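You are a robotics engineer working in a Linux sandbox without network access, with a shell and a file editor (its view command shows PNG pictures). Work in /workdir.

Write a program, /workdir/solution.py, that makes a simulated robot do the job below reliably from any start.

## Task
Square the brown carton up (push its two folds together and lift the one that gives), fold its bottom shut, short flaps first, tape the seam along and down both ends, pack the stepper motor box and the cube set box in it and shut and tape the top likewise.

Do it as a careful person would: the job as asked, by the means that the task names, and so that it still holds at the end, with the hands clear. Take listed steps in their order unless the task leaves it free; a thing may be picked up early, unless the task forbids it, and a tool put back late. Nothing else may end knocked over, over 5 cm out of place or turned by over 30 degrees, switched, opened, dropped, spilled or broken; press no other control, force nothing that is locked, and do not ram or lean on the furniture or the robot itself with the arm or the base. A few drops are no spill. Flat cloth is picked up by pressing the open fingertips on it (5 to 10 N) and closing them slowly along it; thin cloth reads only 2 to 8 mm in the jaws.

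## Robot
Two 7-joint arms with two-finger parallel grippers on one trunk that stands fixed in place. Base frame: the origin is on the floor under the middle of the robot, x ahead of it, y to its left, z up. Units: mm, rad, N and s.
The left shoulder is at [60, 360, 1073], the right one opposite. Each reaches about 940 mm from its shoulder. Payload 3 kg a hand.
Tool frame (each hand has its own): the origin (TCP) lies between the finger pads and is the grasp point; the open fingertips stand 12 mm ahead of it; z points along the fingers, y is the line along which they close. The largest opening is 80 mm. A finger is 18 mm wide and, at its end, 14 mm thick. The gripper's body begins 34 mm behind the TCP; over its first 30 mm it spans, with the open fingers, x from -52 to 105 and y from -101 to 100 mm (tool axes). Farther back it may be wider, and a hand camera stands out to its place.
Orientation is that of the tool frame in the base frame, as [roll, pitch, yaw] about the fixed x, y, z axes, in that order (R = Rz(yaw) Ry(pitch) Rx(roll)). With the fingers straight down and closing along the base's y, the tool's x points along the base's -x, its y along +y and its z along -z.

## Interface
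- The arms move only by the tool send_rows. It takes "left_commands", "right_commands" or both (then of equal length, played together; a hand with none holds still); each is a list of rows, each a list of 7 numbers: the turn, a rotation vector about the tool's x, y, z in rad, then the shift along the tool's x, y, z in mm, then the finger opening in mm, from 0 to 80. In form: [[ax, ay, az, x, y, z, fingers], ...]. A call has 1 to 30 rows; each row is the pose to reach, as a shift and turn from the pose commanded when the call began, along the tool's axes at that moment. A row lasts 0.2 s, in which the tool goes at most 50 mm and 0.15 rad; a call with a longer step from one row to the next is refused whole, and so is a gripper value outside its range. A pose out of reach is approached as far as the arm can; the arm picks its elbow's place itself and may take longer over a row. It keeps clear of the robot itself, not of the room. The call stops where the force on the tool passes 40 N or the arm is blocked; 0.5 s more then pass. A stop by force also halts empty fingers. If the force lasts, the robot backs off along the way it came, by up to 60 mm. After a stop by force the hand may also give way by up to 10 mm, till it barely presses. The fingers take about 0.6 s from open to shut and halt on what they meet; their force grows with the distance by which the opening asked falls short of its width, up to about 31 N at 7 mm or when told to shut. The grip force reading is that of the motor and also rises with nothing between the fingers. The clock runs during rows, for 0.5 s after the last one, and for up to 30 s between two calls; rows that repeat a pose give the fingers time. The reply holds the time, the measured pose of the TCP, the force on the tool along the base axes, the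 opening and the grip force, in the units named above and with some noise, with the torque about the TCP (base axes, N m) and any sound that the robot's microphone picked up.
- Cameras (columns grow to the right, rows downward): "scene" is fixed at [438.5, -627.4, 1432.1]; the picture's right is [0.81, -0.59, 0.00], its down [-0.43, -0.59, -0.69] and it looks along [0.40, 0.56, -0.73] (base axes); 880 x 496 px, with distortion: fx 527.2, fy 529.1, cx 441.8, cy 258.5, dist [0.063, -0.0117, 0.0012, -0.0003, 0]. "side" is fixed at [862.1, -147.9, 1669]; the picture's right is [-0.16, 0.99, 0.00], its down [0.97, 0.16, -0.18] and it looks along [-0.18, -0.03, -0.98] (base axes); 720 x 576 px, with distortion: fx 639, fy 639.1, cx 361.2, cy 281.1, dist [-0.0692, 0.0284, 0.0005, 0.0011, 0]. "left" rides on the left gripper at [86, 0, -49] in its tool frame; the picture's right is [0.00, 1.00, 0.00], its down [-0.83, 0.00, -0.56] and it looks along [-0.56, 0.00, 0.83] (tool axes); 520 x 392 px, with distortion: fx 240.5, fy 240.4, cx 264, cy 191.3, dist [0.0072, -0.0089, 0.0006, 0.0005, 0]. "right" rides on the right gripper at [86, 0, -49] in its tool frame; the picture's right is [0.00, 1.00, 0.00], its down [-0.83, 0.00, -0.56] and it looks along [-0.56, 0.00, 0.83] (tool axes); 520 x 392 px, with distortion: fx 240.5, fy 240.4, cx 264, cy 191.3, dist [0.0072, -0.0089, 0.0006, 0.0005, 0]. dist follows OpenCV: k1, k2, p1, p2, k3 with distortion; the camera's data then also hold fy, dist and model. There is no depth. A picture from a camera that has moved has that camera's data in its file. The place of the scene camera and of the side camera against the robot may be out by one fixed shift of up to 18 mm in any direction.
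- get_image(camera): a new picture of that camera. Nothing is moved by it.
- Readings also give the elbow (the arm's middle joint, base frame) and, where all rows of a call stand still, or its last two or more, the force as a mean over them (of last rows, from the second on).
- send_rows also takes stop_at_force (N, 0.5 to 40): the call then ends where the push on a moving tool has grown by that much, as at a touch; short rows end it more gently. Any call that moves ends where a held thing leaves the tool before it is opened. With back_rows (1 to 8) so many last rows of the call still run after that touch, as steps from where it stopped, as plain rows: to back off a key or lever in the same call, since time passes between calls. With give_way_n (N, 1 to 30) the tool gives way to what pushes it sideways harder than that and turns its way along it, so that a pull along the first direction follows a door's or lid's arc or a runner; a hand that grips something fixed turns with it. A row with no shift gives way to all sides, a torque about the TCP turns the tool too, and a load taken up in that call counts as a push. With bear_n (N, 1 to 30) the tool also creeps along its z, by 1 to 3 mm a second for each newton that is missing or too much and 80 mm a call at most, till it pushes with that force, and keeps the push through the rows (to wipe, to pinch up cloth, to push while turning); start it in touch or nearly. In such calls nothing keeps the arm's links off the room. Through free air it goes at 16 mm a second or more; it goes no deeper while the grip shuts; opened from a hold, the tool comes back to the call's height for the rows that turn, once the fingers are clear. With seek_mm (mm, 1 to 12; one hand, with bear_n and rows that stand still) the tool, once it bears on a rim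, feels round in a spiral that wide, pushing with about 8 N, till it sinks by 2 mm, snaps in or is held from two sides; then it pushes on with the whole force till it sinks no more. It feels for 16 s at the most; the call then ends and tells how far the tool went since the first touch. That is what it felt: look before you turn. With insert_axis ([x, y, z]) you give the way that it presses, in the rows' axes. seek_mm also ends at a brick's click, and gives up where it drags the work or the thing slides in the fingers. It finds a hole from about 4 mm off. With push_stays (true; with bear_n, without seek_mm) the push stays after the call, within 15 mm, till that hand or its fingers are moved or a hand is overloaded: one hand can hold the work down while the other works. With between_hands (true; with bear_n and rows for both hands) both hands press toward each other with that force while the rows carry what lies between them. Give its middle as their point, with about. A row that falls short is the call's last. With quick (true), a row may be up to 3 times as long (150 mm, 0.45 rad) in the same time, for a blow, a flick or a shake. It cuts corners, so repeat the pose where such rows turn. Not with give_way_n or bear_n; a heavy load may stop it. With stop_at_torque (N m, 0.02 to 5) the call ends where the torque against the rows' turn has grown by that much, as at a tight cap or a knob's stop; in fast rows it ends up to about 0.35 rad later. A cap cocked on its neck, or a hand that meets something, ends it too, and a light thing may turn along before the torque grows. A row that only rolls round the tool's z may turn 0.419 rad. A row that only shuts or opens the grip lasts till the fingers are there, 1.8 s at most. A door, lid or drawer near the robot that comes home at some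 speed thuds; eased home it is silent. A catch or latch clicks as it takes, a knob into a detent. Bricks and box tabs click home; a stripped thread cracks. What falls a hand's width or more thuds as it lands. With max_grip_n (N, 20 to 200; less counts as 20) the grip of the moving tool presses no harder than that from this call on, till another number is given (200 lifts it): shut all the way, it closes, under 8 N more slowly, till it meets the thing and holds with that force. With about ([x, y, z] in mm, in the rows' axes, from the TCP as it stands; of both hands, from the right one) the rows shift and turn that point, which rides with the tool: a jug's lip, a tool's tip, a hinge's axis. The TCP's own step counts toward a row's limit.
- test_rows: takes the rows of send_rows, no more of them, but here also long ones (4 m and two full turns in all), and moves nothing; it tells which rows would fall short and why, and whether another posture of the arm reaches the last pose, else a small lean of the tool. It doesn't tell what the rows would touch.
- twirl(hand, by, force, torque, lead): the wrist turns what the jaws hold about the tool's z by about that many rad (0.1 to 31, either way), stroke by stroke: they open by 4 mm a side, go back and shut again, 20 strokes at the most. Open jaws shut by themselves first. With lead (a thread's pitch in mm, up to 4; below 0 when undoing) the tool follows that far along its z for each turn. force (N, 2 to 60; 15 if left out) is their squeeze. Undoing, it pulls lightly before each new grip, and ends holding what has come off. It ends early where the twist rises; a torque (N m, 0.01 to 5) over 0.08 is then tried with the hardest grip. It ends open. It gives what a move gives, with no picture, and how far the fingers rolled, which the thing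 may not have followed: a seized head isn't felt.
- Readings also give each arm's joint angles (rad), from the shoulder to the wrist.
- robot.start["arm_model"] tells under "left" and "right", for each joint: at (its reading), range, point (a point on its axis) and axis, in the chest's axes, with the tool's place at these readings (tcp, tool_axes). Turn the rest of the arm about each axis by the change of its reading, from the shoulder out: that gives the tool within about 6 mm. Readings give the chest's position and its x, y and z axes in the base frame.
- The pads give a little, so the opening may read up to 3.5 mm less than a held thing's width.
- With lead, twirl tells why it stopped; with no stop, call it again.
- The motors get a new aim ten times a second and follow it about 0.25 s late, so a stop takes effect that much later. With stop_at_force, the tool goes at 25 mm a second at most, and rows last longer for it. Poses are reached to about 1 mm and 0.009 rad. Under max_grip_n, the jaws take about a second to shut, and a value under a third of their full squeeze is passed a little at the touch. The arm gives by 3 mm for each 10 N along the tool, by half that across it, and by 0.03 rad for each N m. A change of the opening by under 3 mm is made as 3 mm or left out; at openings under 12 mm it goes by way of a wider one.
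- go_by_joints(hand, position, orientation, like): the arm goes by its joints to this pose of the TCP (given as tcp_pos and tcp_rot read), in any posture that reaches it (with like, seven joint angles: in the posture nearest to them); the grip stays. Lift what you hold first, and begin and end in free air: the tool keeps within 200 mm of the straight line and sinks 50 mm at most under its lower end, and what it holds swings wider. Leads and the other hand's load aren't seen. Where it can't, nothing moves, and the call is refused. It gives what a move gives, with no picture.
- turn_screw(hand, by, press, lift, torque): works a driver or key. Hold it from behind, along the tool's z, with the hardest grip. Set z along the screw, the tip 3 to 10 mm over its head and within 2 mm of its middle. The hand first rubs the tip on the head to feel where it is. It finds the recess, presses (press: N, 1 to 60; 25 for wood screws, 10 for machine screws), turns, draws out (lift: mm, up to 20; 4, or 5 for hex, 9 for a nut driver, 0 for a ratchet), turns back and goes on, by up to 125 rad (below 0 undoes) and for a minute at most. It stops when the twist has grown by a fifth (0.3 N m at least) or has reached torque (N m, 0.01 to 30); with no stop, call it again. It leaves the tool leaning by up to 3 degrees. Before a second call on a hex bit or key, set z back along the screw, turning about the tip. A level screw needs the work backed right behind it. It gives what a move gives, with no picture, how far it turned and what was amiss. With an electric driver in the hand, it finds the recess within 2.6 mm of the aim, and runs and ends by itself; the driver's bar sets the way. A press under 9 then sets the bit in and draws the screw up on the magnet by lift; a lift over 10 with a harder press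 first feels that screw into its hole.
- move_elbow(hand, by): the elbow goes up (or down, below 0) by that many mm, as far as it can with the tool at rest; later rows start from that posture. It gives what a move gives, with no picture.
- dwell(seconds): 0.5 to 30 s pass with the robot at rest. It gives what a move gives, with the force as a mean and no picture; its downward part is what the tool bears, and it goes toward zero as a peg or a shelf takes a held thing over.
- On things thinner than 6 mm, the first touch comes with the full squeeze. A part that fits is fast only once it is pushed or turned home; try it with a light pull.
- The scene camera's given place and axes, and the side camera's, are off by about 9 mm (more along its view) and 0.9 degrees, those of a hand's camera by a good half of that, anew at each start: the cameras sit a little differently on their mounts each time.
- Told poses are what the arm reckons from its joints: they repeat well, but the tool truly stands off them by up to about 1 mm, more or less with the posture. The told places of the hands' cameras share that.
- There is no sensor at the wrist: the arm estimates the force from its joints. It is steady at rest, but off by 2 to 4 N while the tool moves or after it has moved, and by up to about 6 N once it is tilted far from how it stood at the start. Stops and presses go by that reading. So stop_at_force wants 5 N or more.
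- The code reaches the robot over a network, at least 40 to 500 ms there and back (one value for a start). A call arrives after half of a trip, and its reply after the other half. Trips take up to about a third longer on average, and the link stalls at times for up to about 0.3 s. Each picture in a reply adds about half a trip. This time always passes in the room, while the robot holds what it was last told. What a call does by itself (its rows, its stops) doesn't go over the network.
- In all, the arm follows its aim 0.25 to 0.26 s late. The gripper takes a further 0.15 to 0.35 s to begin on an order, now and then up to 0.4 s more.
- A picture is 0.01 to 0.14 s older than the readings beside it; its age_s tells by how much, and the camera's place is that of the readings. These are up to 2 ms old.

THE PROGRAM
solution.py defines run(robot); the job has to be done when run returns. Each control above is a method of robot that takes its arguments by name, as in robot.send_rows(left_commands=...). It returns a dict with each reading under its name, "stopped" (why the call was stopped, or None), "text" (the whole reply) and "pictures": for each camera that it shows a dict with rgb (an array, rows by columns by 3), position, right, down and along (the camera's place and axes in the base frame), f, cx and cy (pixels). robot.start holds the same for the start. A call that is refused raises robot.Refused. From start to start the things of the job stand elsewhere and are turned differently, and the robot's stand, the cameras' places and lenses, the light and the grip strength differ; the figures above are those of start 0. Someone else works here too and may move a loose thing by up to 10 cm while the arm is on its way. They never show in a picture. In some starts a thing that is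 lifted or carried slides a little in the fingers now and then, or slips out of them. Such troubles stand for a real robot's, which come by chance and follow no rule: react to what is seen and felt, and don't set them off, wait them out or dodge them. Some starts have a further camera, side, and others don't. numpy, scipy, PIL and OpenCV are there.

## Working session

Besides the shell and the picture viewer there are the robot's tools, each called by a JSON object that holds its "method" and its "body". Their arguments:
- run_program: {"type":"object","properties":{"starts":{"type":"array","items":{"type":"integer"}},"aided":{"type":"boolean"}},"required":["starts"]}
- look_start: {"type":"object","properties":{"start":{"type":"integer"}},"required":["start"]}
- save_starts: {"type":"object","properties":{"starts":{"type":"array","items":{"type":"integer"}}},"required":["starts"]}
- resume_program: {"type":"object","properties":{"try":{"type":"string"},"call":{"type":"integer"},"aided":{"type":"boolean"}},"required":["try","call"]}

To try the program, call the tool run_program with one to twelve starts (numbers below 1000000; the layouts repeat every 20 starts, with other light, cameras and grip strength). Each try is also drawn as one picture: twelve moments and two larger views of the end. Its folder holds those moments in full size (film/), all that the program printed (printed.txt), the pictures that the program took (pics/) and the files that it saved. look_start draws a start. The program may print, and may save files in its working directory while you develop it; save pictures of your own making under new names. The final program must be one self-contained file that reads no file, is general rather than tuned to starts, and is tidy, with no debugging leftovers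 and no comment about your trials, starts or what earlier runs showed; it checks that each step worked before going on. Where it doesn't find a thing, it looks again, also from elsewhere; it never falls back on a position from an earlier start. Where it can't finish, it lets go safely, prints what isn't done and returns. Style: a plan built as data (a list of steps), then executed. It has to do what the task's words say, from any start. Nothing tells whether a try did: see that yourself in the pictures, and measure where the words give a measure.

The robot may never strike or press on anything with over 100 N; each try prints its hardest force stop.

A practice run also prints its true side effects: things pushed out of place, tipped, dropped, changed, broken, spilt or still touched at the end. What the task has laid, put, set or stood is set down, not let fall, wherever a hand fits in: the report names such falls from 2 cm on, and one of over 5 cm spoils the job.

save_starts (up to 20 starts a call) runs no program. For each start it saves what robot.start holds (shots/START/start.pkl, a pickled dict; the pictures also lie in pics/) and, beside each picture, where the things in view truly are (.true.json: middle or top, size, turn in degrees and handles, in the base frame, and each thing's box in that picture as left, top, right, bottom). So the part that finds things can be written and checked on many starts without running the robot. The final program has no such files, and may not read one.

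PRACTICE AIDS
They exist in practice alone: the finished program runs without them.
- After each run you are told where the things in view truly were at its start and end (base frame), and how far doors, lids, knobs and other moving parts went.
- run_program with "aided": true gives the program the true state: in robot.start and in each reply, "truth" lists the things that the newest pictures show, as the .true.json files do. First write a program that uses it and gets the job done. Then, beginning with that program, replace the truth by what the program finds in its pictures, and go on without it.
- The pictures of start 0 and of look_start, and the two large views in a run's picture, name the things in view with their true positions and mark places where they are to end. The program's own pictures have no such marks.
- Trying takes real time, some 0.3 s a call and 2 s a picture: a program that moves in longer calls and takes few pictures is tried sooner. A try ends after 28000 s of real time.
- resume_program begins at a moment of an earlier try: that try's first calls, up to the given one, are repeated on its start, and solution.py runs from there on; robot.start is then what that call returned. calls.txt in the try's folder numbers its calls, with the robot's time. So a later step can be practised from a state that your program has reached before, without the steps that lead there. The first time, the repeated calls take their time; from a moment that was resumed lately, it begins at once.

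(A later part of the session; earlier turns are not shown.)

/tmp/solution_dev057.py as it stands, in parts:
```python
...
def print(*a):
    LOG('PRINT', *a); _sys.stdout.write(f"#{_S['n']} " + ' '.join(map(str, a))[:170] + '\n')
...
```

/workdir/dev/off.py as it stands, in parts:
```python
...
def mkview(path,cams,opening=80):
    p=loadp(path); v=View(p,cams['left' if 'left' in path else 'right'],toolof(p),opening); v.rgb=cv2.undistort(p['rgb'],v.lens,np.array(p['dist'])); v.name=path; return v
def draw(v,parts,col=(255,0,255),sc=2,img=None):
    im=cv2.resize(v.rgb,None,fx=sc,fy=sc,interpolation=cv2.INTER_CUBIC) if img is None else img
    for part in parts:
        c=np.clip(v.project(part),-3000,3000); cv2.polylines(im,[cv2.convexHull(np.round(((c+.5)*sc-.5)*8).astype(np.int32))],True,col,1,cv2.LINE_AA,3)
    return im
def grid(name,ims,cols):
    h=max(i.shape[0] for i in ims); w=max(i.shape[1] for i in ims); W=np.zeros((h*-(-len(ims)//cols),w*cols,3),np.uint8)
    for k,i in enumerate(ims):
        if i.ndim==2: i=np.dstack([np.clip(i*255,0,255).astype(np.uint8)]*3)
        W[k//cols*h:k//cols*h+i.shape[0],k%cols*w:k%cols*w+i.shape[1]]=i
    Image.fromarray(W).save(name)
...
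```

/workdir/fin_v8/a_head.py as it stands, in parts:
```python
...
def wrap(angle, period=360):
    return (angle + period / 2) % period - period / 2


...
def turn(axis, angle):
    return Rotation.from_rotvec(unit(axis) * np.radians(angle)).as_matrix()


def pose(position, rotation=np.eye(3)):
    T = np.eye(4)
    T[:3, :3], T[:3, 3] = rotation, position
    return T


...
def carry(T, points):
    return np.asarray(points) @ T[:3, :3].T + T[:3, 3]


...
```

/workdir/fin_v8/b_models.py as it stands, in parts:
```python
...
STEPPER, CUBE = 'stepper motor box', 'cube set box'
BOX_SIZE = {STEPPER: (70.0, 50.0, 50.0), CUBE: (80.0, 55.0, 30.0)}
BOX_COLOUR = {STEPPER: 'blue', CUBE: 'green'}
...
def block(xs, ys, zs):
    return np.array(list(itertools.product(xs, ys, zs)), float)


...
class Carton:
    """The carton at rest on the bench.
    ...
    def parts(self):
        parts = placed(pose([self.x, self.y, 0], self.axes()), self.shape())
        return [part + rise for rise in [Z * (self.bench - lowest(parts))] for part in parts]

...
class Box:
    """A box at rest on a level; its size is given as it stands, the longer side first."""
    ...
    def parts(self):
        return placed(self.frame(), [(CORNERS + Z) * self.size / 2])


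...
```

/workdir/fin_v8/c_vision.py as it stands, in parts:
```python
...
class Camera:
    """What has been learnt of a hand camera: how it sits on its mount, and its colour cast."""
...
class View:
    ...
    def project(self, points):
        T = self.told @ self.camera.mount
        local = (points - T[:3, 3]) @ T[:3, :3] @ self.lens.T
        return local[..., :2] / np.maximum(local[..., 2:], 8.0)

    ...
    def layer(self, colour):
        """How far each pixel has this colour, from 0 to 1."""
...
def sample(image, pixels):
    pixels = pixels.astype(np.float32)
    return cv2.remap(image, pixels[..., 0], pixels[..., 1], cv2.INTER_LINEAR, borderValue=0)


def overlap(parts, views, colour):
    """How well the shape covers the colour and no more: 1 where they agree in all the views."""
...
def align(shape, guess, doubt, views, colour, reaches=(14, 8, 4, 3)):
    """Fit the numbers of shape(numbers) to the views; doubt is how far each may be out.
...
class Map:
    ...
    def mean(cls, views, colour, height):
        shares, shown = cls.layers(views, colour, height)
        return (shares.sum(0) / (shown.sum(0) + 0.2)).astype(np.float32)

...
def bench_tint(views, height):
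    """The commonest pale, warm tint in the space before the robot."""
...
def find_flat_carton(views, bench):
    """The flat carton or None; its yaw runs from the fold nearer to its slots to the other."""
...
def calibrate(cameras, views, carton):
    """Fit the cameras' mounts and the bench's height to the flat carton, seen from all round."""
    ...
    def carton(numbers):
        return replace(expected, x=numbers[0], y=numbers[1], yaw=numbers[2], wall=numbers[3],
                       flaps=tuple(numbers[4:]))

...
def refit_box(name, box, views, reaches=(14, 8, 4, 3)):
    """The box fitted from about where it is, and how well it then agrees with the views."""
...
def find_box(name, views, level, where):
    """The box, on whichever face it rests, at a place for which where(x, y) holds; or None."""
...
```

```bash
cd /workdir; cat > tmp/b83.py <<'EOF'
exec(open('/workdir/dev/off.py').read())
cams={'left':Camera(),'right':Camera()}
d='/workdir/runs/066_start83/pics/'
true=Box(740.,695.,164.,-95.,BOX_SIZE[CUBE])
ims=[]
for n in ['077_left','083_left','100_left','106_left','122_left','128_left','187_left','192_left']:
    v=mkview(d+n+'.png',cams)
    b,w=refit_box(CUBE,true,[v])
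    f=find_box(CUBE,[v],740.,lambda x,y:(x>0)&(y>-1000))
    print(n,np.round(v.told[:3,3]),'refit',np.round([b.x,b.y,b.yaw,w],2),'ov',round(overlap(b.parts(),[v],BOX_COLOUR[CUBE]),2),'find',f and (np.round([f.x,f.y,f.yaw],1),f.size))
    im=draw(v,b.parts(),sc=1); ims.append(im)
    ims.append(v.layer(BOX_COLOUR[CUBE])*v.usable)
grid('/workdir/tmp/m.png',ims[:8],4)
EOF
python tmp/b83.py
```

```text
Traceback (most recent call last):
  File "/workdir/tmp/b83.py", line 8, in <module>
    b,w=refit_box(CUBE,true,[v])
        ~~~~~~~~~^^^^^^^^^^^^^^^
  File "<string>", line 332, in refit_box
  File "<string>", line 166, in align
  File "<string>", line 149, in outline_matches
  File "<string>", line 59, in layer
TypeError: unsupported operand type(s) for -: 'float' and 'NoneType'
```

View /workdir/tmp/m.png

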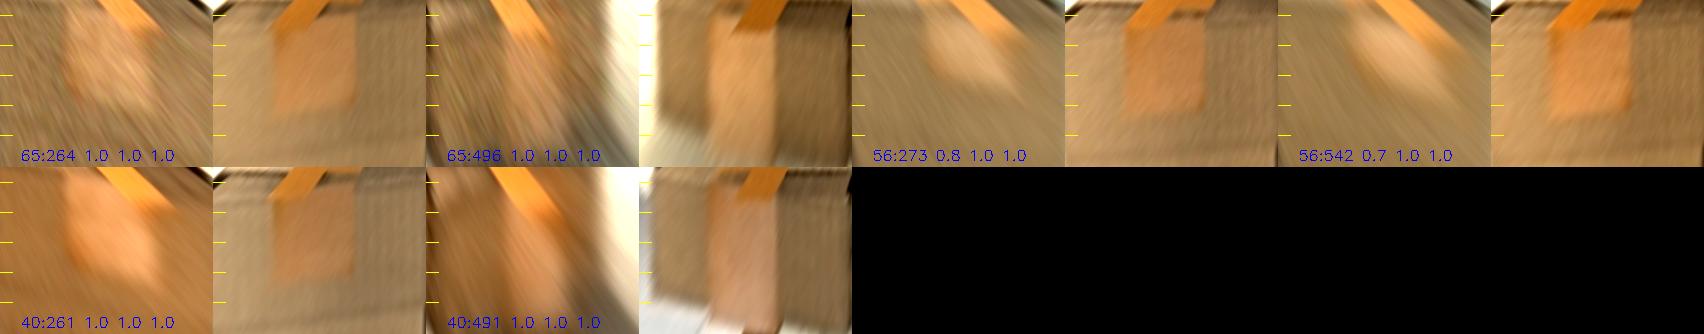

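```bash
cd /workdir; sed -n 1,92p fin/c_vision.py; sed -n 128,158p fin/c_vision.py; grep -n "^def survey" -A42 fin/e_job.py; grep -n "def seek" -A16 fin/e_job.py;  grep -n "def close_looks" -A8 fin/e_job.py
```

```text
# ---------------------------------------------------------------- seeing

CAMERA_PLACE = np.array([86.0, 0.0, -49.0])     # in the tool frame
CAMERA_AXES = np.column_stack([[0, 1, 0], [-0.8262, 0, -0.5634], [-0.5634, 0, 0.8262]])
CARD_TINT = np.array([0.17, -0.19])             # log(red / green), log(blue / green), less the bench's


def looking(eye, target):
    """The tool pose that has its camera at eye and the target in mid picture, fingers down."""
    along = unit(np.subtract(target, eye))
    right = unit(np.cross(along, -Z))
    R = np.column_stack([right, np.cross(along, right), along]) @ CAMERA_AXES.T
    return pose(eye - R @ CAMERA_PLACE, R)


def orbit(target, azimuth, elevation, distance):
    s, c = sin_cos(elevation)
    return looking(target + distance * (heading(azimuth) * c + Z * s), target)


class Camera:
    """What has been learnt of a hand camera: how it sits on its mount, and its colour cast."""

    def __init__(self):
        self.mount = np.eye(4)
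        self.bench_tint = None


class View:
    """One picture of a hand camera."""

    def __init__(self, picture, camera, tool, opening):
        self.camera, self.tool, self.layers = camera, tool, {}
        self.lens = np.array([[picture['f'], 0, picture['cx']], [0, picture['fy'], picture['cy']], [0, 0, 1]])
        self.told = pose(picture['position'], Rotation.from_matrix(
            np.column_stack([picture['right'], picture['down'], picture['along']])).as_matrix())
        rgb = cv2.undistort(picture['rgb'], self.lens, np.array(picture['dist'], float))
        light = np.log(cv2.GaussianBlur(rgb.astype(np.float32), (0, 0), 0.7) + 4)
        self.tint = light[..., [0, 2]] - light[..., [1]]
        self.light = light.mean(2)
        hidden = cv2.dilate(self.mask(placed(tool, finger_shape(opening))), np.ones((27, 27), np.uint8))
        self.usable = np.pad(1 - hidden[5:-5, 5:-5], 5).astype(np.float32)

    def project(self, points):
        T = self.told @ self.camera.mount
        local = (points - T[:3, 3]) @ T[:3, :3] @ self.lens.T
        return local[..., :2] / np.maximum(local[..., 2:], 8.0)

    def mask(self, parts):
        image = np.zeros(self.light.shape, np.uint8)
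        for part in parts:
            corners = np.clip(self.project(part), -3000, 3000)
            cv2.fillConvexPoly(image, cv2.convexHull(np.round(corners * 8).astype(np.int32)), 1, shift=3)
        return image

    def layer(self, colour):
        """How far each pixel has this colour, from 0 to 1."""
        if colour not in self.layers:
            red, blue = np.moveaxis(self.tint - self.camera.bench_tint, 2, 0)
            brown = (red * CARD_TINT[0] + blue * CARD_TINT[1]) / (CARD_TINT @ CARD_TINT)
            off = np.abs(red * CARD_TINT[1] - blue * CARD_TINT[0]) / (CARD_TINT @ CARD_TINT)
            if colour == 'blue':
                share = self.solid((blue - red > 0.65) & (blue > 0.1 - 0.9 * red), blue - red, 0.09)
            elif colour == 'green':
                share = self.solid((red < -0.2) & (blue < 0.1 - 0.9 * red), -red - blue / 2, 0.06)
            else:
                share = {'card': np.where(off < 0.4 + 0.35 * brown, (brown - 0.1) / 0.9, 0),
                         'bench': 2 - np.hypot(red, blue) / 0.04,
                         'red': (red + blue - 0.15) / 0.6 * (red > 0.2),
                         'orange': (-blue - 0.45) / 0.2 * (red > 0.25)}[colour]
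            self.layers[colour] = np.clip(share, 0, 1).astype(np.float32)
        return self.layers[colour]

    def solid(self, strong, strength, faint):
        """A box's whole face: its strong colour, the thin rims of it round the white labels, and those."""
        ridges = cv2.morphologyEx(strength.astype(np.float32), cv2.MORPH_TOPHAT, np.ones((7, 7), np.uint8))
        blobs = (strong | (ridges > faint) & (strength > 1.3 * faint) & (self.light > 3.8)).astype(np.uint8)
        count, labels = cv2.connectedComponents(blobs)
        solid = np.zeros(blobs.shape, np.uint8)
        for label in np.flatnonzero(np.bincount(labels[strong], minlength=count) > 15):
            core = np.argwhere(strong & (labels == label))
            points = np.argwhere(labels == label)
            points = points[np.hypot(*(points - core.mean(0)).T) < 1.2 * np.hypot(*np.ptp(core, axis=0))]
            cv2.fillConvexPoly(solid, cv2.convexHull(points[:, ::-1].astype(np.int32)), 1)
        return cv2.GaussianBlur(solid.astype(np.float32), (0, 0), 0.6)


def sample(image, pixels):
    pixels = pixels.astype(np.float32)
    return cv2.remap(image, pixels[..., 0], pixels[..., 1], cv2.INTER_LINEAR, borderValue=0)


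    corners, first = view.project(np.vstack(parts)), 0
    for part in parts:
        ring = first + cv2.convexHull(corners[first:first + len(part)].astype(np.float32), returnPoints=False)[:, 0]
        first += len(part)
        for i, j in zip(ring, np.roll(ring, -1)):
            edge = corners[j] - corners[i]
            count = int(min(np.hypot(*edge) / 4, 150))
            if count:
                starts, ends = starts + [i] * count, ends + [j] * count
                shares += list((np.arange(count) + 0.5) / count)
                normals += [unit([edge[1], -edge[0]])] * count
    if not starts:
        return None
    blend = np.zeros((len(starts), len(corners)))
    blend[np.arange(len(starts)), starts] = 1 - np.array(shares)
    blend[np.arange(len(starts)), ends] = shares
    pixels, normals = view.project(blend @ np.vstack(parts)), np.array(normals)
    steps = np.arange(-reach - 3, reach + 3.1, 0.5)
    lines = pixels[:, None] + steps[:, None] * normals[:, None]
    inner = sample(view.mask(parts).astype(np.float32), pixels[:, None] + np.array([[2], [4]]) * normals[:, None])
    bell = np.arange(-6, 7) * np.exp(-np.arange(-6, 7) ** 2 / 14)
    drop = cv2.filter2D(sample(view.layer(colour), lines), -1, -bell[None] / bell[7:].sum())
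    drop *= cv2.erode(sample(view.usable, lines), np.ones((1, 13), np.uint8)) > 0.99
    best = 6 + np.argmax((drop * (1 - 0.3 * np.abs(steps) / reach))[:, 6:-6], axis=1)
    before, peak, after = (drop[np.arange(len(best)), best + k] for k in (-1, 0, 1))
    offset = steps[best] + np.clip(0.25 * (after - before) / np.maximum(2 * peak - before - after, 1e-4), -0.5, 0.5)
    shown = (inner.max(1) < 0.3) & (sample(view.usable, pixels[:, None])[:, 0] > 0.99)
    found = shown & (peak > 0.35)
    return blend[found], normals[found], (pixels + offset[:, None] * normals)[found], shown.sum()


141:def survey(job):
142-    """Find the flat carton and the gun, set the cameras right on the carton, then find the bench and the boxes."""
143-    def flat_carton(views):
144-        for camera in job.cameras.values():
145-            camera.bench_tint = bench_tint([v for v in views if v.camera is camera] or views, job.bench)
146-        return find_flat_carton(views, job.bench)
147-
148-    def in_views(name, find):
149-        found = find(views)
150-        return job.seek(name, find, WIDE_LOOKS) if found is None else found
151-
152-    views = []
153-    rough = job.seek('flat carton', flat_carton, WIDE_LOOKS, views)
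154-    job.gun = in_views('tape gun', lambda some: find_gun(some, job.bench, 0.5))
155-    if flat_distance(job.gun[:3, 3], SHOULDER['right']) > 950:
156-        raise Trouble('the tape gun lies out of reach')
157-    middle = np.array([rough.x, rough.y, job.bench])
158-    left_middle = np.array([690, max(rough.y, -60), job.bench])
159-    for left, right in ROUND_LOOKS:
160-        views += job.look({'left': looking(carry(orbit(left_middle, *left), CAMERA_PLACE), (left_middle + middle) / 2),
161-                           'right': orbit(np.minimum(middle, [730, np.inf, np.inf]), *right)})
162-    job.carton = calibrate(list(job.cameras.values()), views, rough)
163-    if job.carton is None:
164-        raise Trouble('the pictures of the flat carton do not agree')
165-    job.bench = job.carton.bench
166-    job.near_edge, job.left_end = bench_edges(views, job.bench)
167-    for name in BOX_SIZE:
168-        job.boxes[name] = in_views(name, lambda some: find_box(name, some, job.bench, job.on_bench))
169-
170-
76:    def seek(self, name, find, looks, known=None):
77-        """Look from one place after another till the thing is found; with known views, each look adds to them."""
78-        for poses in looks:
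79-            views = self.look(poses)
80-            if known is not None:
81-                known += views
82-            found = find(known or views) if views else None
83-            if found is not None:
84-                self.views = known or views
85-                return found
86-        raise Trouble(f'the {name} is not to be seen')
87-
88-    def come_to_carton(self, grips, **goals):
89-        """Go near the carton and see that it is still there."""
90-        self.travel(grips=grips, **goals)
91-        if carton_shift(self.carton, [self.view(hand) for hand in goals]) > 14:
92-            raise Trouble('the carton is not where it was')
94:    def close_looks(self, hand, x, y):
95-        target = np.array([x, y, self.bench + 25])
96-        poses = [orbit(target, yaw_of(SHOULDER[hand] - target) + off, *rest) for off, *rest in CLOSE_LOOKS]
97-        around = self.carton.parts() + placed(self.gun, GUN_BODY)
98-        return [{hand: T} for T in poses if within_arm(hand, T) and clearance(placed(T, hand_shape(80)), around) > 15]
99-
100-    def see_carton(self, skip=0, **expected):
101-        """Measure the carton, which is expected to have changed so."""
102-        def find(views):
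```

```bash
cd /workdir; cat >> dev/off.py <<'EOF'
def final_run(d):
    """cameras of a final-build run, calibrated again from its first pictures"""
    d='/workdir/runs/'+d+'/pics/'; cams={'left':Camera(),'right':Camera()}
    fs=[f for f in sorted(glob.glob(d+'*t.png'),key=lambda f:int(f.split('/')[-1].split('_')[0])) if '/000_' not in f]
    vs=[mkview(f,cams) for f in fs[:2]]
    for c in cams.values(): c.bench_tint=bench_tint([v for v in vs if v.camera is c] or vs,750.)
    rough=find_flat_carton(vs,750.); vs+=[mkview(f,cams) for f in fs[2:12] if int(f.split('/')[-1].split('_')[0])<31]
    c=calibrate(list(cams.values()),vs,rough)
    return cams,c,fs
EOF
cat > tmp/b83.py <<'EOF'
exec(open('/workdir/dev/off.py').read())
cams,c,fs=final_run('066_start83'); print(c,[k.bench_tint for k in cams.values()])
d='/workdir/runs/066_start83/pics/'
true=Box(c.bench,695.,164.,-95.,BOX_SIZE[CUBE])
ims=[]
for n in ['077_left','083_left','100_left','106_left','122_left','128_left','187_left','192_left']:
    v=mkview(d+n+'.png',cams)
    b,w=refit_box(CUBE,true,[v])
    f=find_box(CUBE,[v],c.bench,lambda x,y:(x>0)&(y>-1000))
    print(n,np.round(v.told[:3,3]),'refit',np.round([b.x,b.y,b.yaw,w],2),'ov',round(overlap(b.parts(),[v],BOX_COLOUR[CUBE]),2),'find',f and (np.round([f.x,f.y,f.yaw],1),f.size))
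    im=draw(v,b.parts(),sc=1); ims.append(im)
    ims.append(v.layer(BOX_COLOUR[CUBE])*(.5+.5*v.usable)+.15*(1-v.usable))
grid('/workdir/tmp/m.png',ims[:8],4)
EOF
python tmp/b83.py
```

```text
Carton(bench=np.float64(739.49784640011), x=np.float64(738.634580194101), y=np.float64(-268.9885091978749), yaw=np.float64(113.24928482903798), wall=2.3, flaps=(0, 0, 0, 0), other_flaps=0, roll=90, pitch=0) [array([ 0.09, -0.18], dtype=float32), array([ 0.09, -0.19], dtype=float32)]
077_left [ 543.  208. 1018.] refit [702.58 164.31 -94.23   0.79] ov 0.93 find (array([702.6, 164.3,  85.7]), (80.0, 55.0, 30.0))
083_left [708. 250. 879.] refit [693.83 150.74 -93.89   0.66] ov 0.85 find (array([693.8, 150.7,  86.1]), (80.0, 55.0, 30.0))
100_left [ 550.  211. 1019.] refit [702.63 164.1  -94.33   0.8 ] ov 0.92 find (array([703.4, 160.6,  83.9]), (80.0, 55.0, 30.0))
106_left [708. 250. 879.] refit [693.71 150.85 -94.     0.66] ov 0.85 find (array([696.6, 150.6,  85. ]), (80.0, 55.0, 30.0))
122_left [ 551.  210. 1018.] refit [702.59 164.06 -94.72   0.81] ov 0.93 find (array([702.6, 164.1,  85.3]), (80.0, 55.0, 30.0))
128_left [709. 249. 879.] refit [693.65 151.3  -93.62   0.66] ov 0.85 find (array([693.7, 151.3,  86.4]), (80.0, 55.0, 30.0))
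187_left [ 549.  210. 1018.] refit [701.66 164.26 -94.11   0.75] ov 0.92 find (array([701.7, 164.3,  85.9]), (80.0, 55.0, 30.0))
192_left [707. 249. 879.] refit [693.97 151.31 -93.78   0.65] ov 0.84 find (array([696.9, 151. ,  85. ]), (80.0, 55.0, 30.0))
```

View /workdir/tmp/m.png

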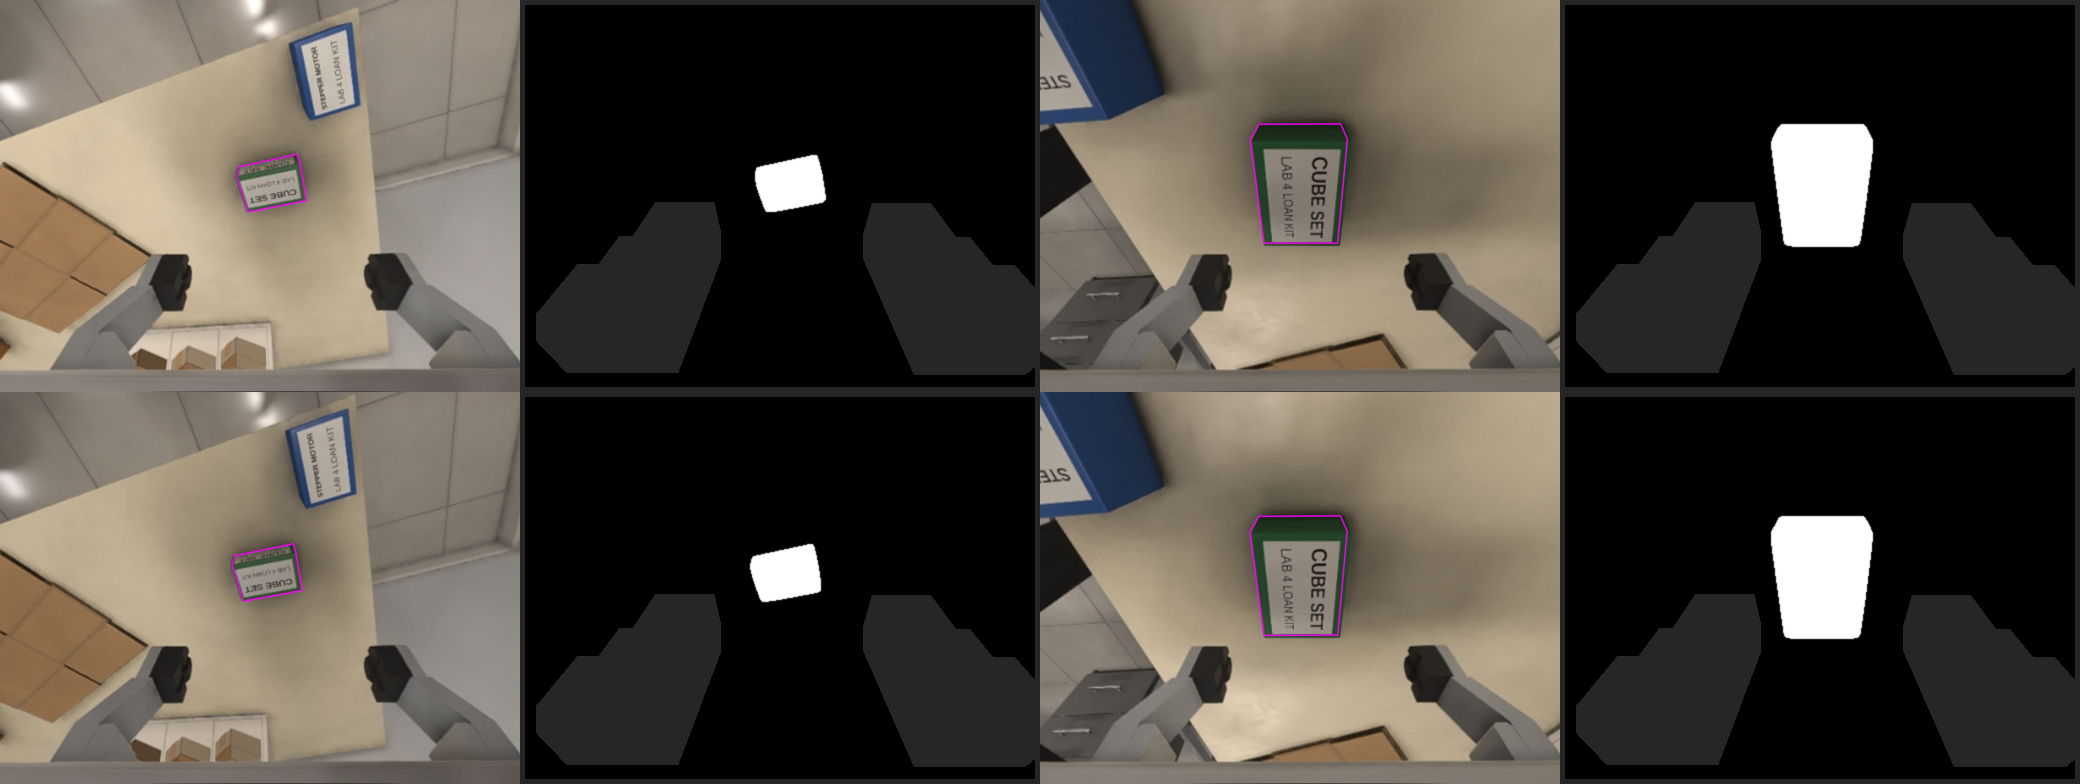

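```bash
cd /workdir; grep -n "^def calibrate" -A40 fin/c_vision.py | cut -c1-135; sed -n 1,13p fin/e_job.py; cat > tmp/c83.py <<'EOF'
exec(open('/workdir/dev/off.py').read())
for r in sys.argv[1:]:
    cams,c,fs=final_run(r)
    print(r,np.round([c.bench,c.x,c.y,c.yaw],1),*[np.r_[k.mount[:3,3],np.degrees(Rotation.from_matrix(k.mount[:3,:3]).as_rotvec())].round(1) for k in cams.values()])
EOF
python tmp/c83.py 066_start{73,74,75,76,77,78,79,80,81,83,84} 052_start63
```

```text
268:def calibrate(cameras, views, carton):
269-    """Fit the cameras' mounts and the bench's height to the flat carton, seen from all round."""
270-    def shape(numbers):
271-        for camera, mount in zip(cameras, numbers[4:].reshape(-1, 6)):
272-            camera.mount = pose(mount[:3], Rotation.from_rotvec(np.radians(mount[3:])).as_matrix())
273-        return Carton(*numbers[:4]).parts()
274-
275-    guess = np.r_[carton.bench, carton.x, carton.y, carton.yaw, np.zeros(6 * len(cameras))]
276-    doubt = np.r_[40, 30, 30, 10, np.tile([4, 4, 4, 0.8, 0.8, 0.8], len(cameras))]
277-    numbers, fit = align(shape, guess, doubt, views, 'card', (20, 14, 8, 5, 3, 3))
278-    shape(numbers)
279-    return Carton(*numbers[:4]) if fit > 0.6 else None
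280-
281-
282-def find_carton(views, expected):
283-    """The carton, lying or standing as expected but anywhere near and with its folds measured, or None."""
284-    def carton(numbers):
285-        return replace(expected, x=numbers[0], y=numbers[1], yaw=numbers[2], wall=numbers[3],
286-                       flaps=tuple(numbers[4:]))
287-
288-    def shape(numbers):
289-        return carton(numbers).parts()
290-
291-    upright = expected.roll == expected.pitch == 0
292-    guess = np.r_[expected.x, expected.y, expected.yaw, expected.wall, expected.flaps]
293-    doubt = np.r_[40, 40, 15, 40 if expected.roll else 0.5 if expected.other_flaps else 6, [45 if upright else 2] * 4]
294-    rough = search(shape, guess, doubt, views, 'card')
295-    free, as_expected = (align(shape, start, np.minimum(doubt, 12), views, 'card', (8, 5, 3))
296-                         for start in (rough, np.r_[rough[:4], guess[4:]]))
297-    numbers, fit = free if free[1] > as_expected[1] + 0.03 else as_expected
298-    return carton(numbers) if fit > 0.55 and overlap(shape(numbers), views, 'card') > 0.65 else None
299-
300-
301-def carton_shift(carton, views):
302-    """How far, at its ends, the views show the carton to have been moved."""
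303-    def shape(numbers):
304-        return replace(carton, x=numbers[0], y=numbers[1], yaw=numbers[2]).parts()
305-
306-    guess = np.array([carton.x, carton.y, carton.yaw])
307-    shift = search(shape, guess, np.array([30, 30, 10]), views, 'card') - guess
308-    return np.hypot(*shift[:2]) + abs(np.radians(shift[2])) * LENGTH / 2
# ---------------------------------------------------------------- the job's state, and looking for things

WIDE_LOOKS = [
    {'left': looking([470, 230, 1190], [740, 130, 740]), 'right': looking([470, -330, 1190], [740, -400, 740])},
    {'left': looking([600, 330, 1230], [700, -50, 740]), 'right': looking([600, -330, 1230], [720, -120, 740])},
    {'left': looking([560, 150, 1230], [720, 300, 740]), 'right': looking([560, -450, 1230], [780, -600, 740])},
]
ROUND_LOOKS = [((145, 55, 420), (-135, 55, 420)), ((125, 70, 400), (-115, 38, 400)), ((120, 55, 280), (-85, 52, 340)),
               ((85, 52, 340), (-110, 74, 400)), ((105, 38, 400), (-125, 56, 280))]
CLOSE_LOOKS = [(0, 58, 300), (50, 50, 340), (-50, 55, 340), (0, 48, 380)]
CARTON_LOOKS = [((130, 50, 340), (-60, 50, 340)), ((145, 38, 380), (-66, 36, 330)), ((110, 55, 420), (-120, 55, 420))]


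066_start73 [ 741.   756.6 -297.2 -112.1] [-3.8  0.8 -3.6 -0.2 -0.1  0.4] [ 5.   6.3 -4.7  0.3  0.4  0.4]
066_start74 [ 739.5  763.4 -390.5  -82.9] [ 2.  -4.3 -5.1 -0.1 -0.   0.4] [ 2.4 -5.  -0.2 -0.   0.2 -0.4]
066_start75 [ 739.9  684.3 -120.3  -97. ] [-1.   2.2  3.  -0.4  0.2 -0.3] [ 5.3  7.2 -3.2  0.1 -0.1 -0.1]
066_start76 [ 741.9  682.4 -314.7 -114.5] [ 1.5  2.6 -1.9  0.1  0.7  0.4] [ 4.   4.3 -1.5 -0.3  0.  -0.4]
066_start77 [ 741.2  700.4 -178.3  -62.6] [ 2.8  4.8  1.2  0.3 -0.2  0.2] [-1.   5.5  1.5 -0.2  0.3  0.6]
066_start78 [ 740.2  708.6 -253.9  -89.1] [ 2.4 -5.1  5.  -0.4 -0.1  0.5] [ 5.   5.2  7.3 -0.1  0.2  0. ]
066_start79 [ 742.   746.5 -323.3  -89.6] [-0.4  1.2  0.8 -0.1 -0.   0.4] [ 1.2  2.4  5.4 -0.8  0.1 -0.1]
066_start80 [ 739.6  737.8 -239.7 -121.8] [ -0.8  -2.2 -12.4  -0.1  -0.2  -0.3] [-6.1 -0.9 -0.5  0.4 -0.1 -0.5]
066_start81 [ 740.4  741.5 -258.  -103.6] [-1.2  5.5 13.4  0.1  0.  -0.2] [-1.5 -0.3 -6.2 -0.  -0.1  0.1]
066_start83 [ 739.5  738.6 -269.   113.2] [ -3.5  22.5 -10.8   2.1  -0.1  -0.2] [-9.2 -9.2 -0.9 -1.2  1.1  1. ]
066_start84 [ 739.9  741.3 -187.8 -106.2] [-1.  -3.1  0.   0.4 -0.2  0. ] [ 2.9  0.7  4.8 -0.2 -0.4 -0.6]
052_start63 [ 740.2  738.  -267.4  -66.4] [-1.1  2.8  9.4 -0.4 -0.2 -0.4] [ 0.2  2.6 -3.  -0.2  0.3  0.1]
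```

```bash
cd /workdir; sed -n 108,126p fin/c_vision.py; sed -n 200,267p fin/c_vision.py | cut -c1-135; grep -n "^class Carton" -A62 fin/b_models.py | cut -c1-135
```

```text
def search(shape, guess, doubt, views, colour):
    """Roughly fit the numbers of shape(numbers), one at a time, so that the shape covers the colour."""
    votes = [(2 * view.layer(colour) - 1) * view.usable for view in views]

    def worth(values):
        parts = shape(values)
        return (sum(vote[view.mask(parts) > 0].sum() for view, vote in zip(views, votes))
                - 40 * np.sum(np.abs(values - guess) / doubt))

    numbers = guess
    for scale, loose in ((1, 3), (0.3, 3), (1, None), (0.3, None), (0.1, None)):
        for i in np.flatnonzero(doubt[:loose] > 3):
            steps = np.outer(np.linspace(-2, 2, 9) * doubt[i] * scale, np.eye(len(guess))[i])
            numbers = max(numbers + steps, key=worth)
    return numbers


def outline_matches(parts, view, colour, reach):
    """Points on the shape's outline, each with the nearby edge of the colour along its normal."""
    @classmethod
    def places(cls, image, parts, yaws, count=4):
        """The likeliest (x, y, yaw) of these parts' footprint in a map, best first."""
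        half = int(np.hypot(*np.vstack(parts)[:, :2].T).max() / cls.STEP) + 6
        found = []
        for yaw in yaws:
            inside = np.zeros((2 * half + 1,) * 2, np.uint8)
            for part in placed(pose([0, 0, 0], turn(Z, yaw)), parts):
                cells = np.round(part[:, 1::-1] / cls.STEP + half).astype(np.int32)
                cv2.fillConvexPoly(inside, cv2.convexHull(cells), 1)
            around = cv2.dilate(inside, np.ones((9, 9), np.uint8)) - inside
            score = cv2.filter2D(image, -1, inside / inside.sum() - 0.6 * around / around.sum(),
                                 borderType=cv2.BORDER_CONSTANT)
            for _ in range(count):
                i, j = np.unravel_index(score.argmax(), score.shape)
                found.append((score[i, j], cls.xs[i], cls.ys[j], yaw))
                cv2.circle(score, (int(j), int(i)), 14, -1, -1)
        chosen = []
        for _, *place in sorted(found, reverse=True):
            if len(chosen) < count and all(np.hypot(place[0] - p[0], place[1] - p[1]) > 60 for p in chosen):
                chosen.append(place)
        return chosen


def bench_tint(views, height):
    """The commonest pale, warm tint in the space before the robot."""
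    grid = np.stack(np.meshgrid(np.arange(560, 1000, 6), np.arange(-550, 350, 6), [height]), -1)[:, :, 0]
    tints = np.vstack([sample(v.tint, v.project(grid))[sample(v.usable, v.project(grid)) > 0.99] for v in views])
    counts, reds, blues = np.histogram2d(*tints.T, bins=(26, 28), range=((-0.09, 0.17), (-0.28, 0.0)))
    i, j = np.unravel_index(cv2.GaussianBlur(counts, (0, 0), 1).argmax(), counts.shape)
    return np.median(tints[np.hypot(*(tints - [reds[i], blues[j]]).T) < 0.04], axis=0)


def bench_edges(views, bench):
    """x of the bench's near edge and y of its left end."""
    top = (Map.mean(views, 'bench', bench) > 0.6).astype(np.uint8)
    top = cv2.morphologyEx(top, cv2.MORPH_OPEN, np.ones((5, 5), np.uint8)).astype(bool)
    columns = top[:, (np.abs(Map.ys) < 300) & top.any(0)]
    near = np.percentile(Map.xs[columns.argmax(0)], 25)
    rows = top[(Map.xs > near) & (Map.xs < near + 280) & top.any(1)]
    return near, np.median(Map.ys[::-1][rows[:, ::-1].argmax(1)])


def find_flat_carton(views, bench):
    """The flat carton or None; its yaw runs from the fold nearer to its slots to the other."""
    def shape(numbers):
        return Carton(bench, *numbers).parts()

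    def slot_contrast(x, y, yaw):
        T = pose([x, y, bench + 11], turn(Z, yaw))
        lines = [carry(T, block(np.arange(u - 9, u + 10, 1.5), np.r_[-105:-50:5, 55:110:5], [0])).reshape(13, -1, 3)
                 for u in (-30, 30)]
        contrast = np.zeros(2)
        for view in views:
            pixels = [view.project(line) for line in lines]
            if all(sample(view.usable, p).min() > 0.99 for p in pixels):
                contrast += [np.mean(np.ptp(sample(view.light, p), axis=0)) for p in pixels]
        return contrast

    places = Map.places(Map.mean(views, 'card', bench + 8), shape((0, 0, 0)), range(-180, 0, 4), 2)
    (x, y, yaw), fit = max((align(shape, p, (30, 30, 10), views, 'card') for p in places), key=lambda f: f[1])
    near, far = slot_contrast(x, y, yaw)
    if fit < 0.3 or overlap(shape((x, y, yaw)), views, 'card') < 0.6 or near == far:
        return None
    place, _ = align(shape, (x, y, wrap(yaw if near > far else yaw + 180)), (10, 10, 3), views, 'card', (5, 3))
    return Carton(bench, *place)


37:class Carton:
38-    """The carton at rest on the bench.
39-
40-    Its frame lies at its middle, with x along the long walls and z toward the end that is worked on.
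41-    Flaps are listed by their side (-y, +x, +y, -x); 0 is straight out and 90 is shut."""
42-    bench: float
43-    x: float
44-    y: float
45-    yaw: float
46-    wall: float = FLAT
47-    flaps: tuple = (0, 0, 0, 0)
48-    other_flaps: float = 0
49-    roll: float = 90
50-    pitch: float = 0
51-
52-    def shape(self):
53-        s, c = sin_cos(self.wall)
54-        long, short = X * LENGTH / 2, np.array([c, s, 0]) * WIDTH / 2
55-        parts = []
56-        for i, (middle, along) in enumerate(((-short, long), (long, short), (short, -long), (-long, -short))):
57-            way = unit(along)
58-            out = np.array([way[1], -way[0], 0])
59-            middle, hinge = middle + out * BOARD / 2, (LONG_HINGE, SHORT_HINGE)[i % 2]
60-            parts.append(middle + CORNERS @ [along, out * BOARD / 2, Z * hinge])
61-            for end, angle in ((Z, self.flaps[i]), (-Z, self.other_flaps)):
62-                s, c = sin_cos(angle)
63-                reach = (end * c - out * s) * FLAP / 2
64-                parts.append(middle + end * hinge + reach
65-                             + CORNERS @ [along - 3.5 * way, (out * c + end * s) * BOARD / 2, reach])
66-        return parts
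67-
68-    def axes(self):
69-        return Rotation.from_euler('xyz', [self.roll, self.pitch, self.yaw], degrees=True).as_matrix()
70-
71-    def parts(self):
72-        parts = placed(pose([self.x, self.y, 0], self.axes()), self.shape())
73-        return [part + rise for rise in [Z * (self.bench - lowest(parts))] for part in parts]
74-
75-    def frame(self):
76-        return pose(np.mean(self.parts()[::3], axis=(0, 1)), self.axes())
77-
78-    def mouth(self):
79-        """The same frame, at the level of the long flaps' creases."""
80-        return self.frame() @ pose(Z * LONG_HINGE)
81-
82-
83-@dataclass(frozen=True)
84-class Box:
85-    """A box at rest on a level; its size is given as it stands, the longer side first."""
86-    level: float
87-    x: float
88-    y: float
89-    yaw: float
90-    size: tuple
91-
92-    def frame(self):
93-        return pose([self.x, self.y, self.level], turn(Z, self.yaw))
94-
95-    def parts(self):
96-        return placed(self.frame(), [(CORNERS + Z) * self.size / 2])
97-
98-
99-def lying_gun(x, y, yaw, bench, upright):
```

```bash
cd /workdir; ls -d runs/0{52,53,63,64,65,66,50}_* | while read d; do echo -n "$(basename $d):$(ls $d/pics 2>/dev/null | grep -c png) "; done; cat > tmp/flip.py <<'EOF'
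exec(open('/workdir/dev/off.py').read())
cv2.setNumThreads(1)
def contrast(views,c,half=9):
    T = pose([c.x, c.y, c.bench + 11], turn(Z, c.yaw))
    lines = [carry(T, block(np.arange(u - half, u + half+1, 1.5), np.r_[-105:-50:5, 55:110:5], [0])).reshape(-1, 23, 3) for u in (-30, 30)]
    out=[]
    for view in views:
        pixels = [view.project(line) for line in lines]
        if all(sample(view.usable, p).min() > 0.99 for p in pixels):
            out.append([np.mean(np.ptp(sample(view.light, p), axis=0)) for p in pixels])
    return np.array(out).reshape(-1,2)
def cal(cameras, views, carton):
    def shape(numbers):
        for camera, mount in zip(cameras, numbers[4:].reshape(-1, 6)):
            camera.mount = pose(mount[:3], Rotation.from_rotvec(np.radians(mount[3:])).as_matrix())
        return Carton(*numbers[:4]).parts()
    guess = np.r_[carton.bench, carton.x, carton.y, carton.yaw, np.zeros(6 * len(cameras))]
    doubt = np.r_[40, 30, 30, 10, np.tile([4, 4, 4, 0.8, 0.8, 0.8], len(cameras))]
    numbers, fit = align(shape, guess, doubt, views, 'card', (20, 14, 8, 5, 3, 3))
    shape(numbers)
    return Carton(*numbers[:4]),fit,np.linalg.norm((numbers/doubt)[4:])
for r in sys.argv[1:]:
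    d='/workdir/runs/'+r+'/pics/'; cams={'left':Camera(),'right':Camera()}
    fs=[f for f in sorted(glob.glob(d+'*t.png'),key=lambda f:int(f.split('/')[-1].split('_')[0])) if '/000_' not in f]
    vs=[mkview(f,cams) for f in fs[:2]]
    for c in cams.values(): c.bench_tint=bench_tint([v for v in vs if v.camera is c] or vs,750.)
    rough=find_flat_carton(vs,750.)
    if rough is None: print(r,'none'); continue
    c2=contrast(vs,rough).sum(0)
    vs+=[mkview(f,cams) for f in fs[2:12] if int(f.split('/')[-1].split('_')[0])<33]
    out=f'{r} n{len(vs)} first {c2.round(2)}'
    for flip in (0,180):
        t=time.process_time()
        c,fit,m=cal(list(cams.values()),vs,replace(rough,yaw=wrap(rough.yaw+flip)))
        k=contrast(vs,c)
        out+=f' | yaw {c.yaw:.0f} fit {fit:.2f} m {m:.1f} c {k.sum(0).round(2)} {(k[:,0]>k[:,1]).sum()}/{len(k)} {time.process_time()-t:.1f}s'
    print(out,flush=True)
EOF
(python tmp/flip.py $(cd runs; ls -d 066_* 053_* | grep -v start82) > tmp/flip1.txt 2>&1 &  python tmp/flip.py $(cd runs; ls -d 052_* 065_* | grep -v start62) > tmp/flip2.txt 2>&1; wait); echo; cat tmp/flip1.txt tmp/flip2.txt
```

```text
050_start40:124 050_start41:105 050_start43:104 050_start44:102 050_start45:105 050_start46:103 050_start47:101 050_start48:109 050_start49:95 050_start50:113 050_start51:105 050_start52:108 052_start53:115 052_start54:110 052_start55:111 052_start56:109 052_start57:120 052_start58:109 052_start59:104 052_start60:112 052_start61:109 052_start62:12 052_start63:108 052_start64:105 053_start65:126 053_start66:117 053_start67:114 053_start68:112 053_start69:120 053_start70:173 053_start71:119 053_start72:114 063_start45:114 063_start50:108 063_start51:109 063_start65:109 063_start69:109 063_start70:120 064_start40:109 064_start43:112 064_start45:109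 064_start56:119 064_start65:109 064_start70:106 065_start40:115 065_start50:109 065_start56:109 065_start65:124 065_start69:109 065_start70:120 066_start73:126 066_start74:117 066_start75:116 066_start76:105 066_start77:112 066_start78:105 066_start79:108 066_start80:108 066_start81:109 066_start82:18 066_start83:48 066_start84:109 
Traceback (most recent call last):
  File "/workdir/tmp/flip.py", line 29, in <module>
    c2=contrast(vs,rough).sum(0)
       ~~~~~~~~^^^^^^^^^^
  File "/workdir/tmp/flip.py", line 5, in contrast
    lines = [carry(T, block(np.arange(u - half, u + half+1, 1.5), np.r_[-105:-50:5, 55:110:5], [0])).reshape(-1, 23, 3) for u in (-30, 30)]
             ~~~~~~~~~~~~~~~~~~~~~~~~~~~~~~~~~~~~~~~~~~~~~~~~~~~~~~~~~~~~~~~~~~~~~~~~~~~~~~~~~~~~~~~~~~~~~~~^^^^^^^^^^^
ValueError: cannot reshape array of size 858 into shape (23,3)
Traceback (most recent call last):
  File "/workdir/tmp/flip.py", line 29, in <module>
    c2=contrast(vs,rough).sum(0)
       ~~~~~~~~^^^^^^^^^^
  File "/workdir/tmp/flip.py", line 5, in contrast
    lines = [carry(T, block(np.arange(u - half, u + half+1, 1.5), np.r_[-105:-50:5, 55:110:5], [0])).reshape(-1, 23, 3) for u in (-30, 30)]
             ~~~~~~~~~~~~~~~~~~~~~~~~~~~~~~~~~~~~~~~~~~~~~~~~~~~~~~~~~~~~~~~~~~~~~~~~~~~~~~~~~~~~~~~~~~~~~~~^^^^^^^^^^^
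ValueError: cannot reshape array of size 858 into shape (23,3)
```

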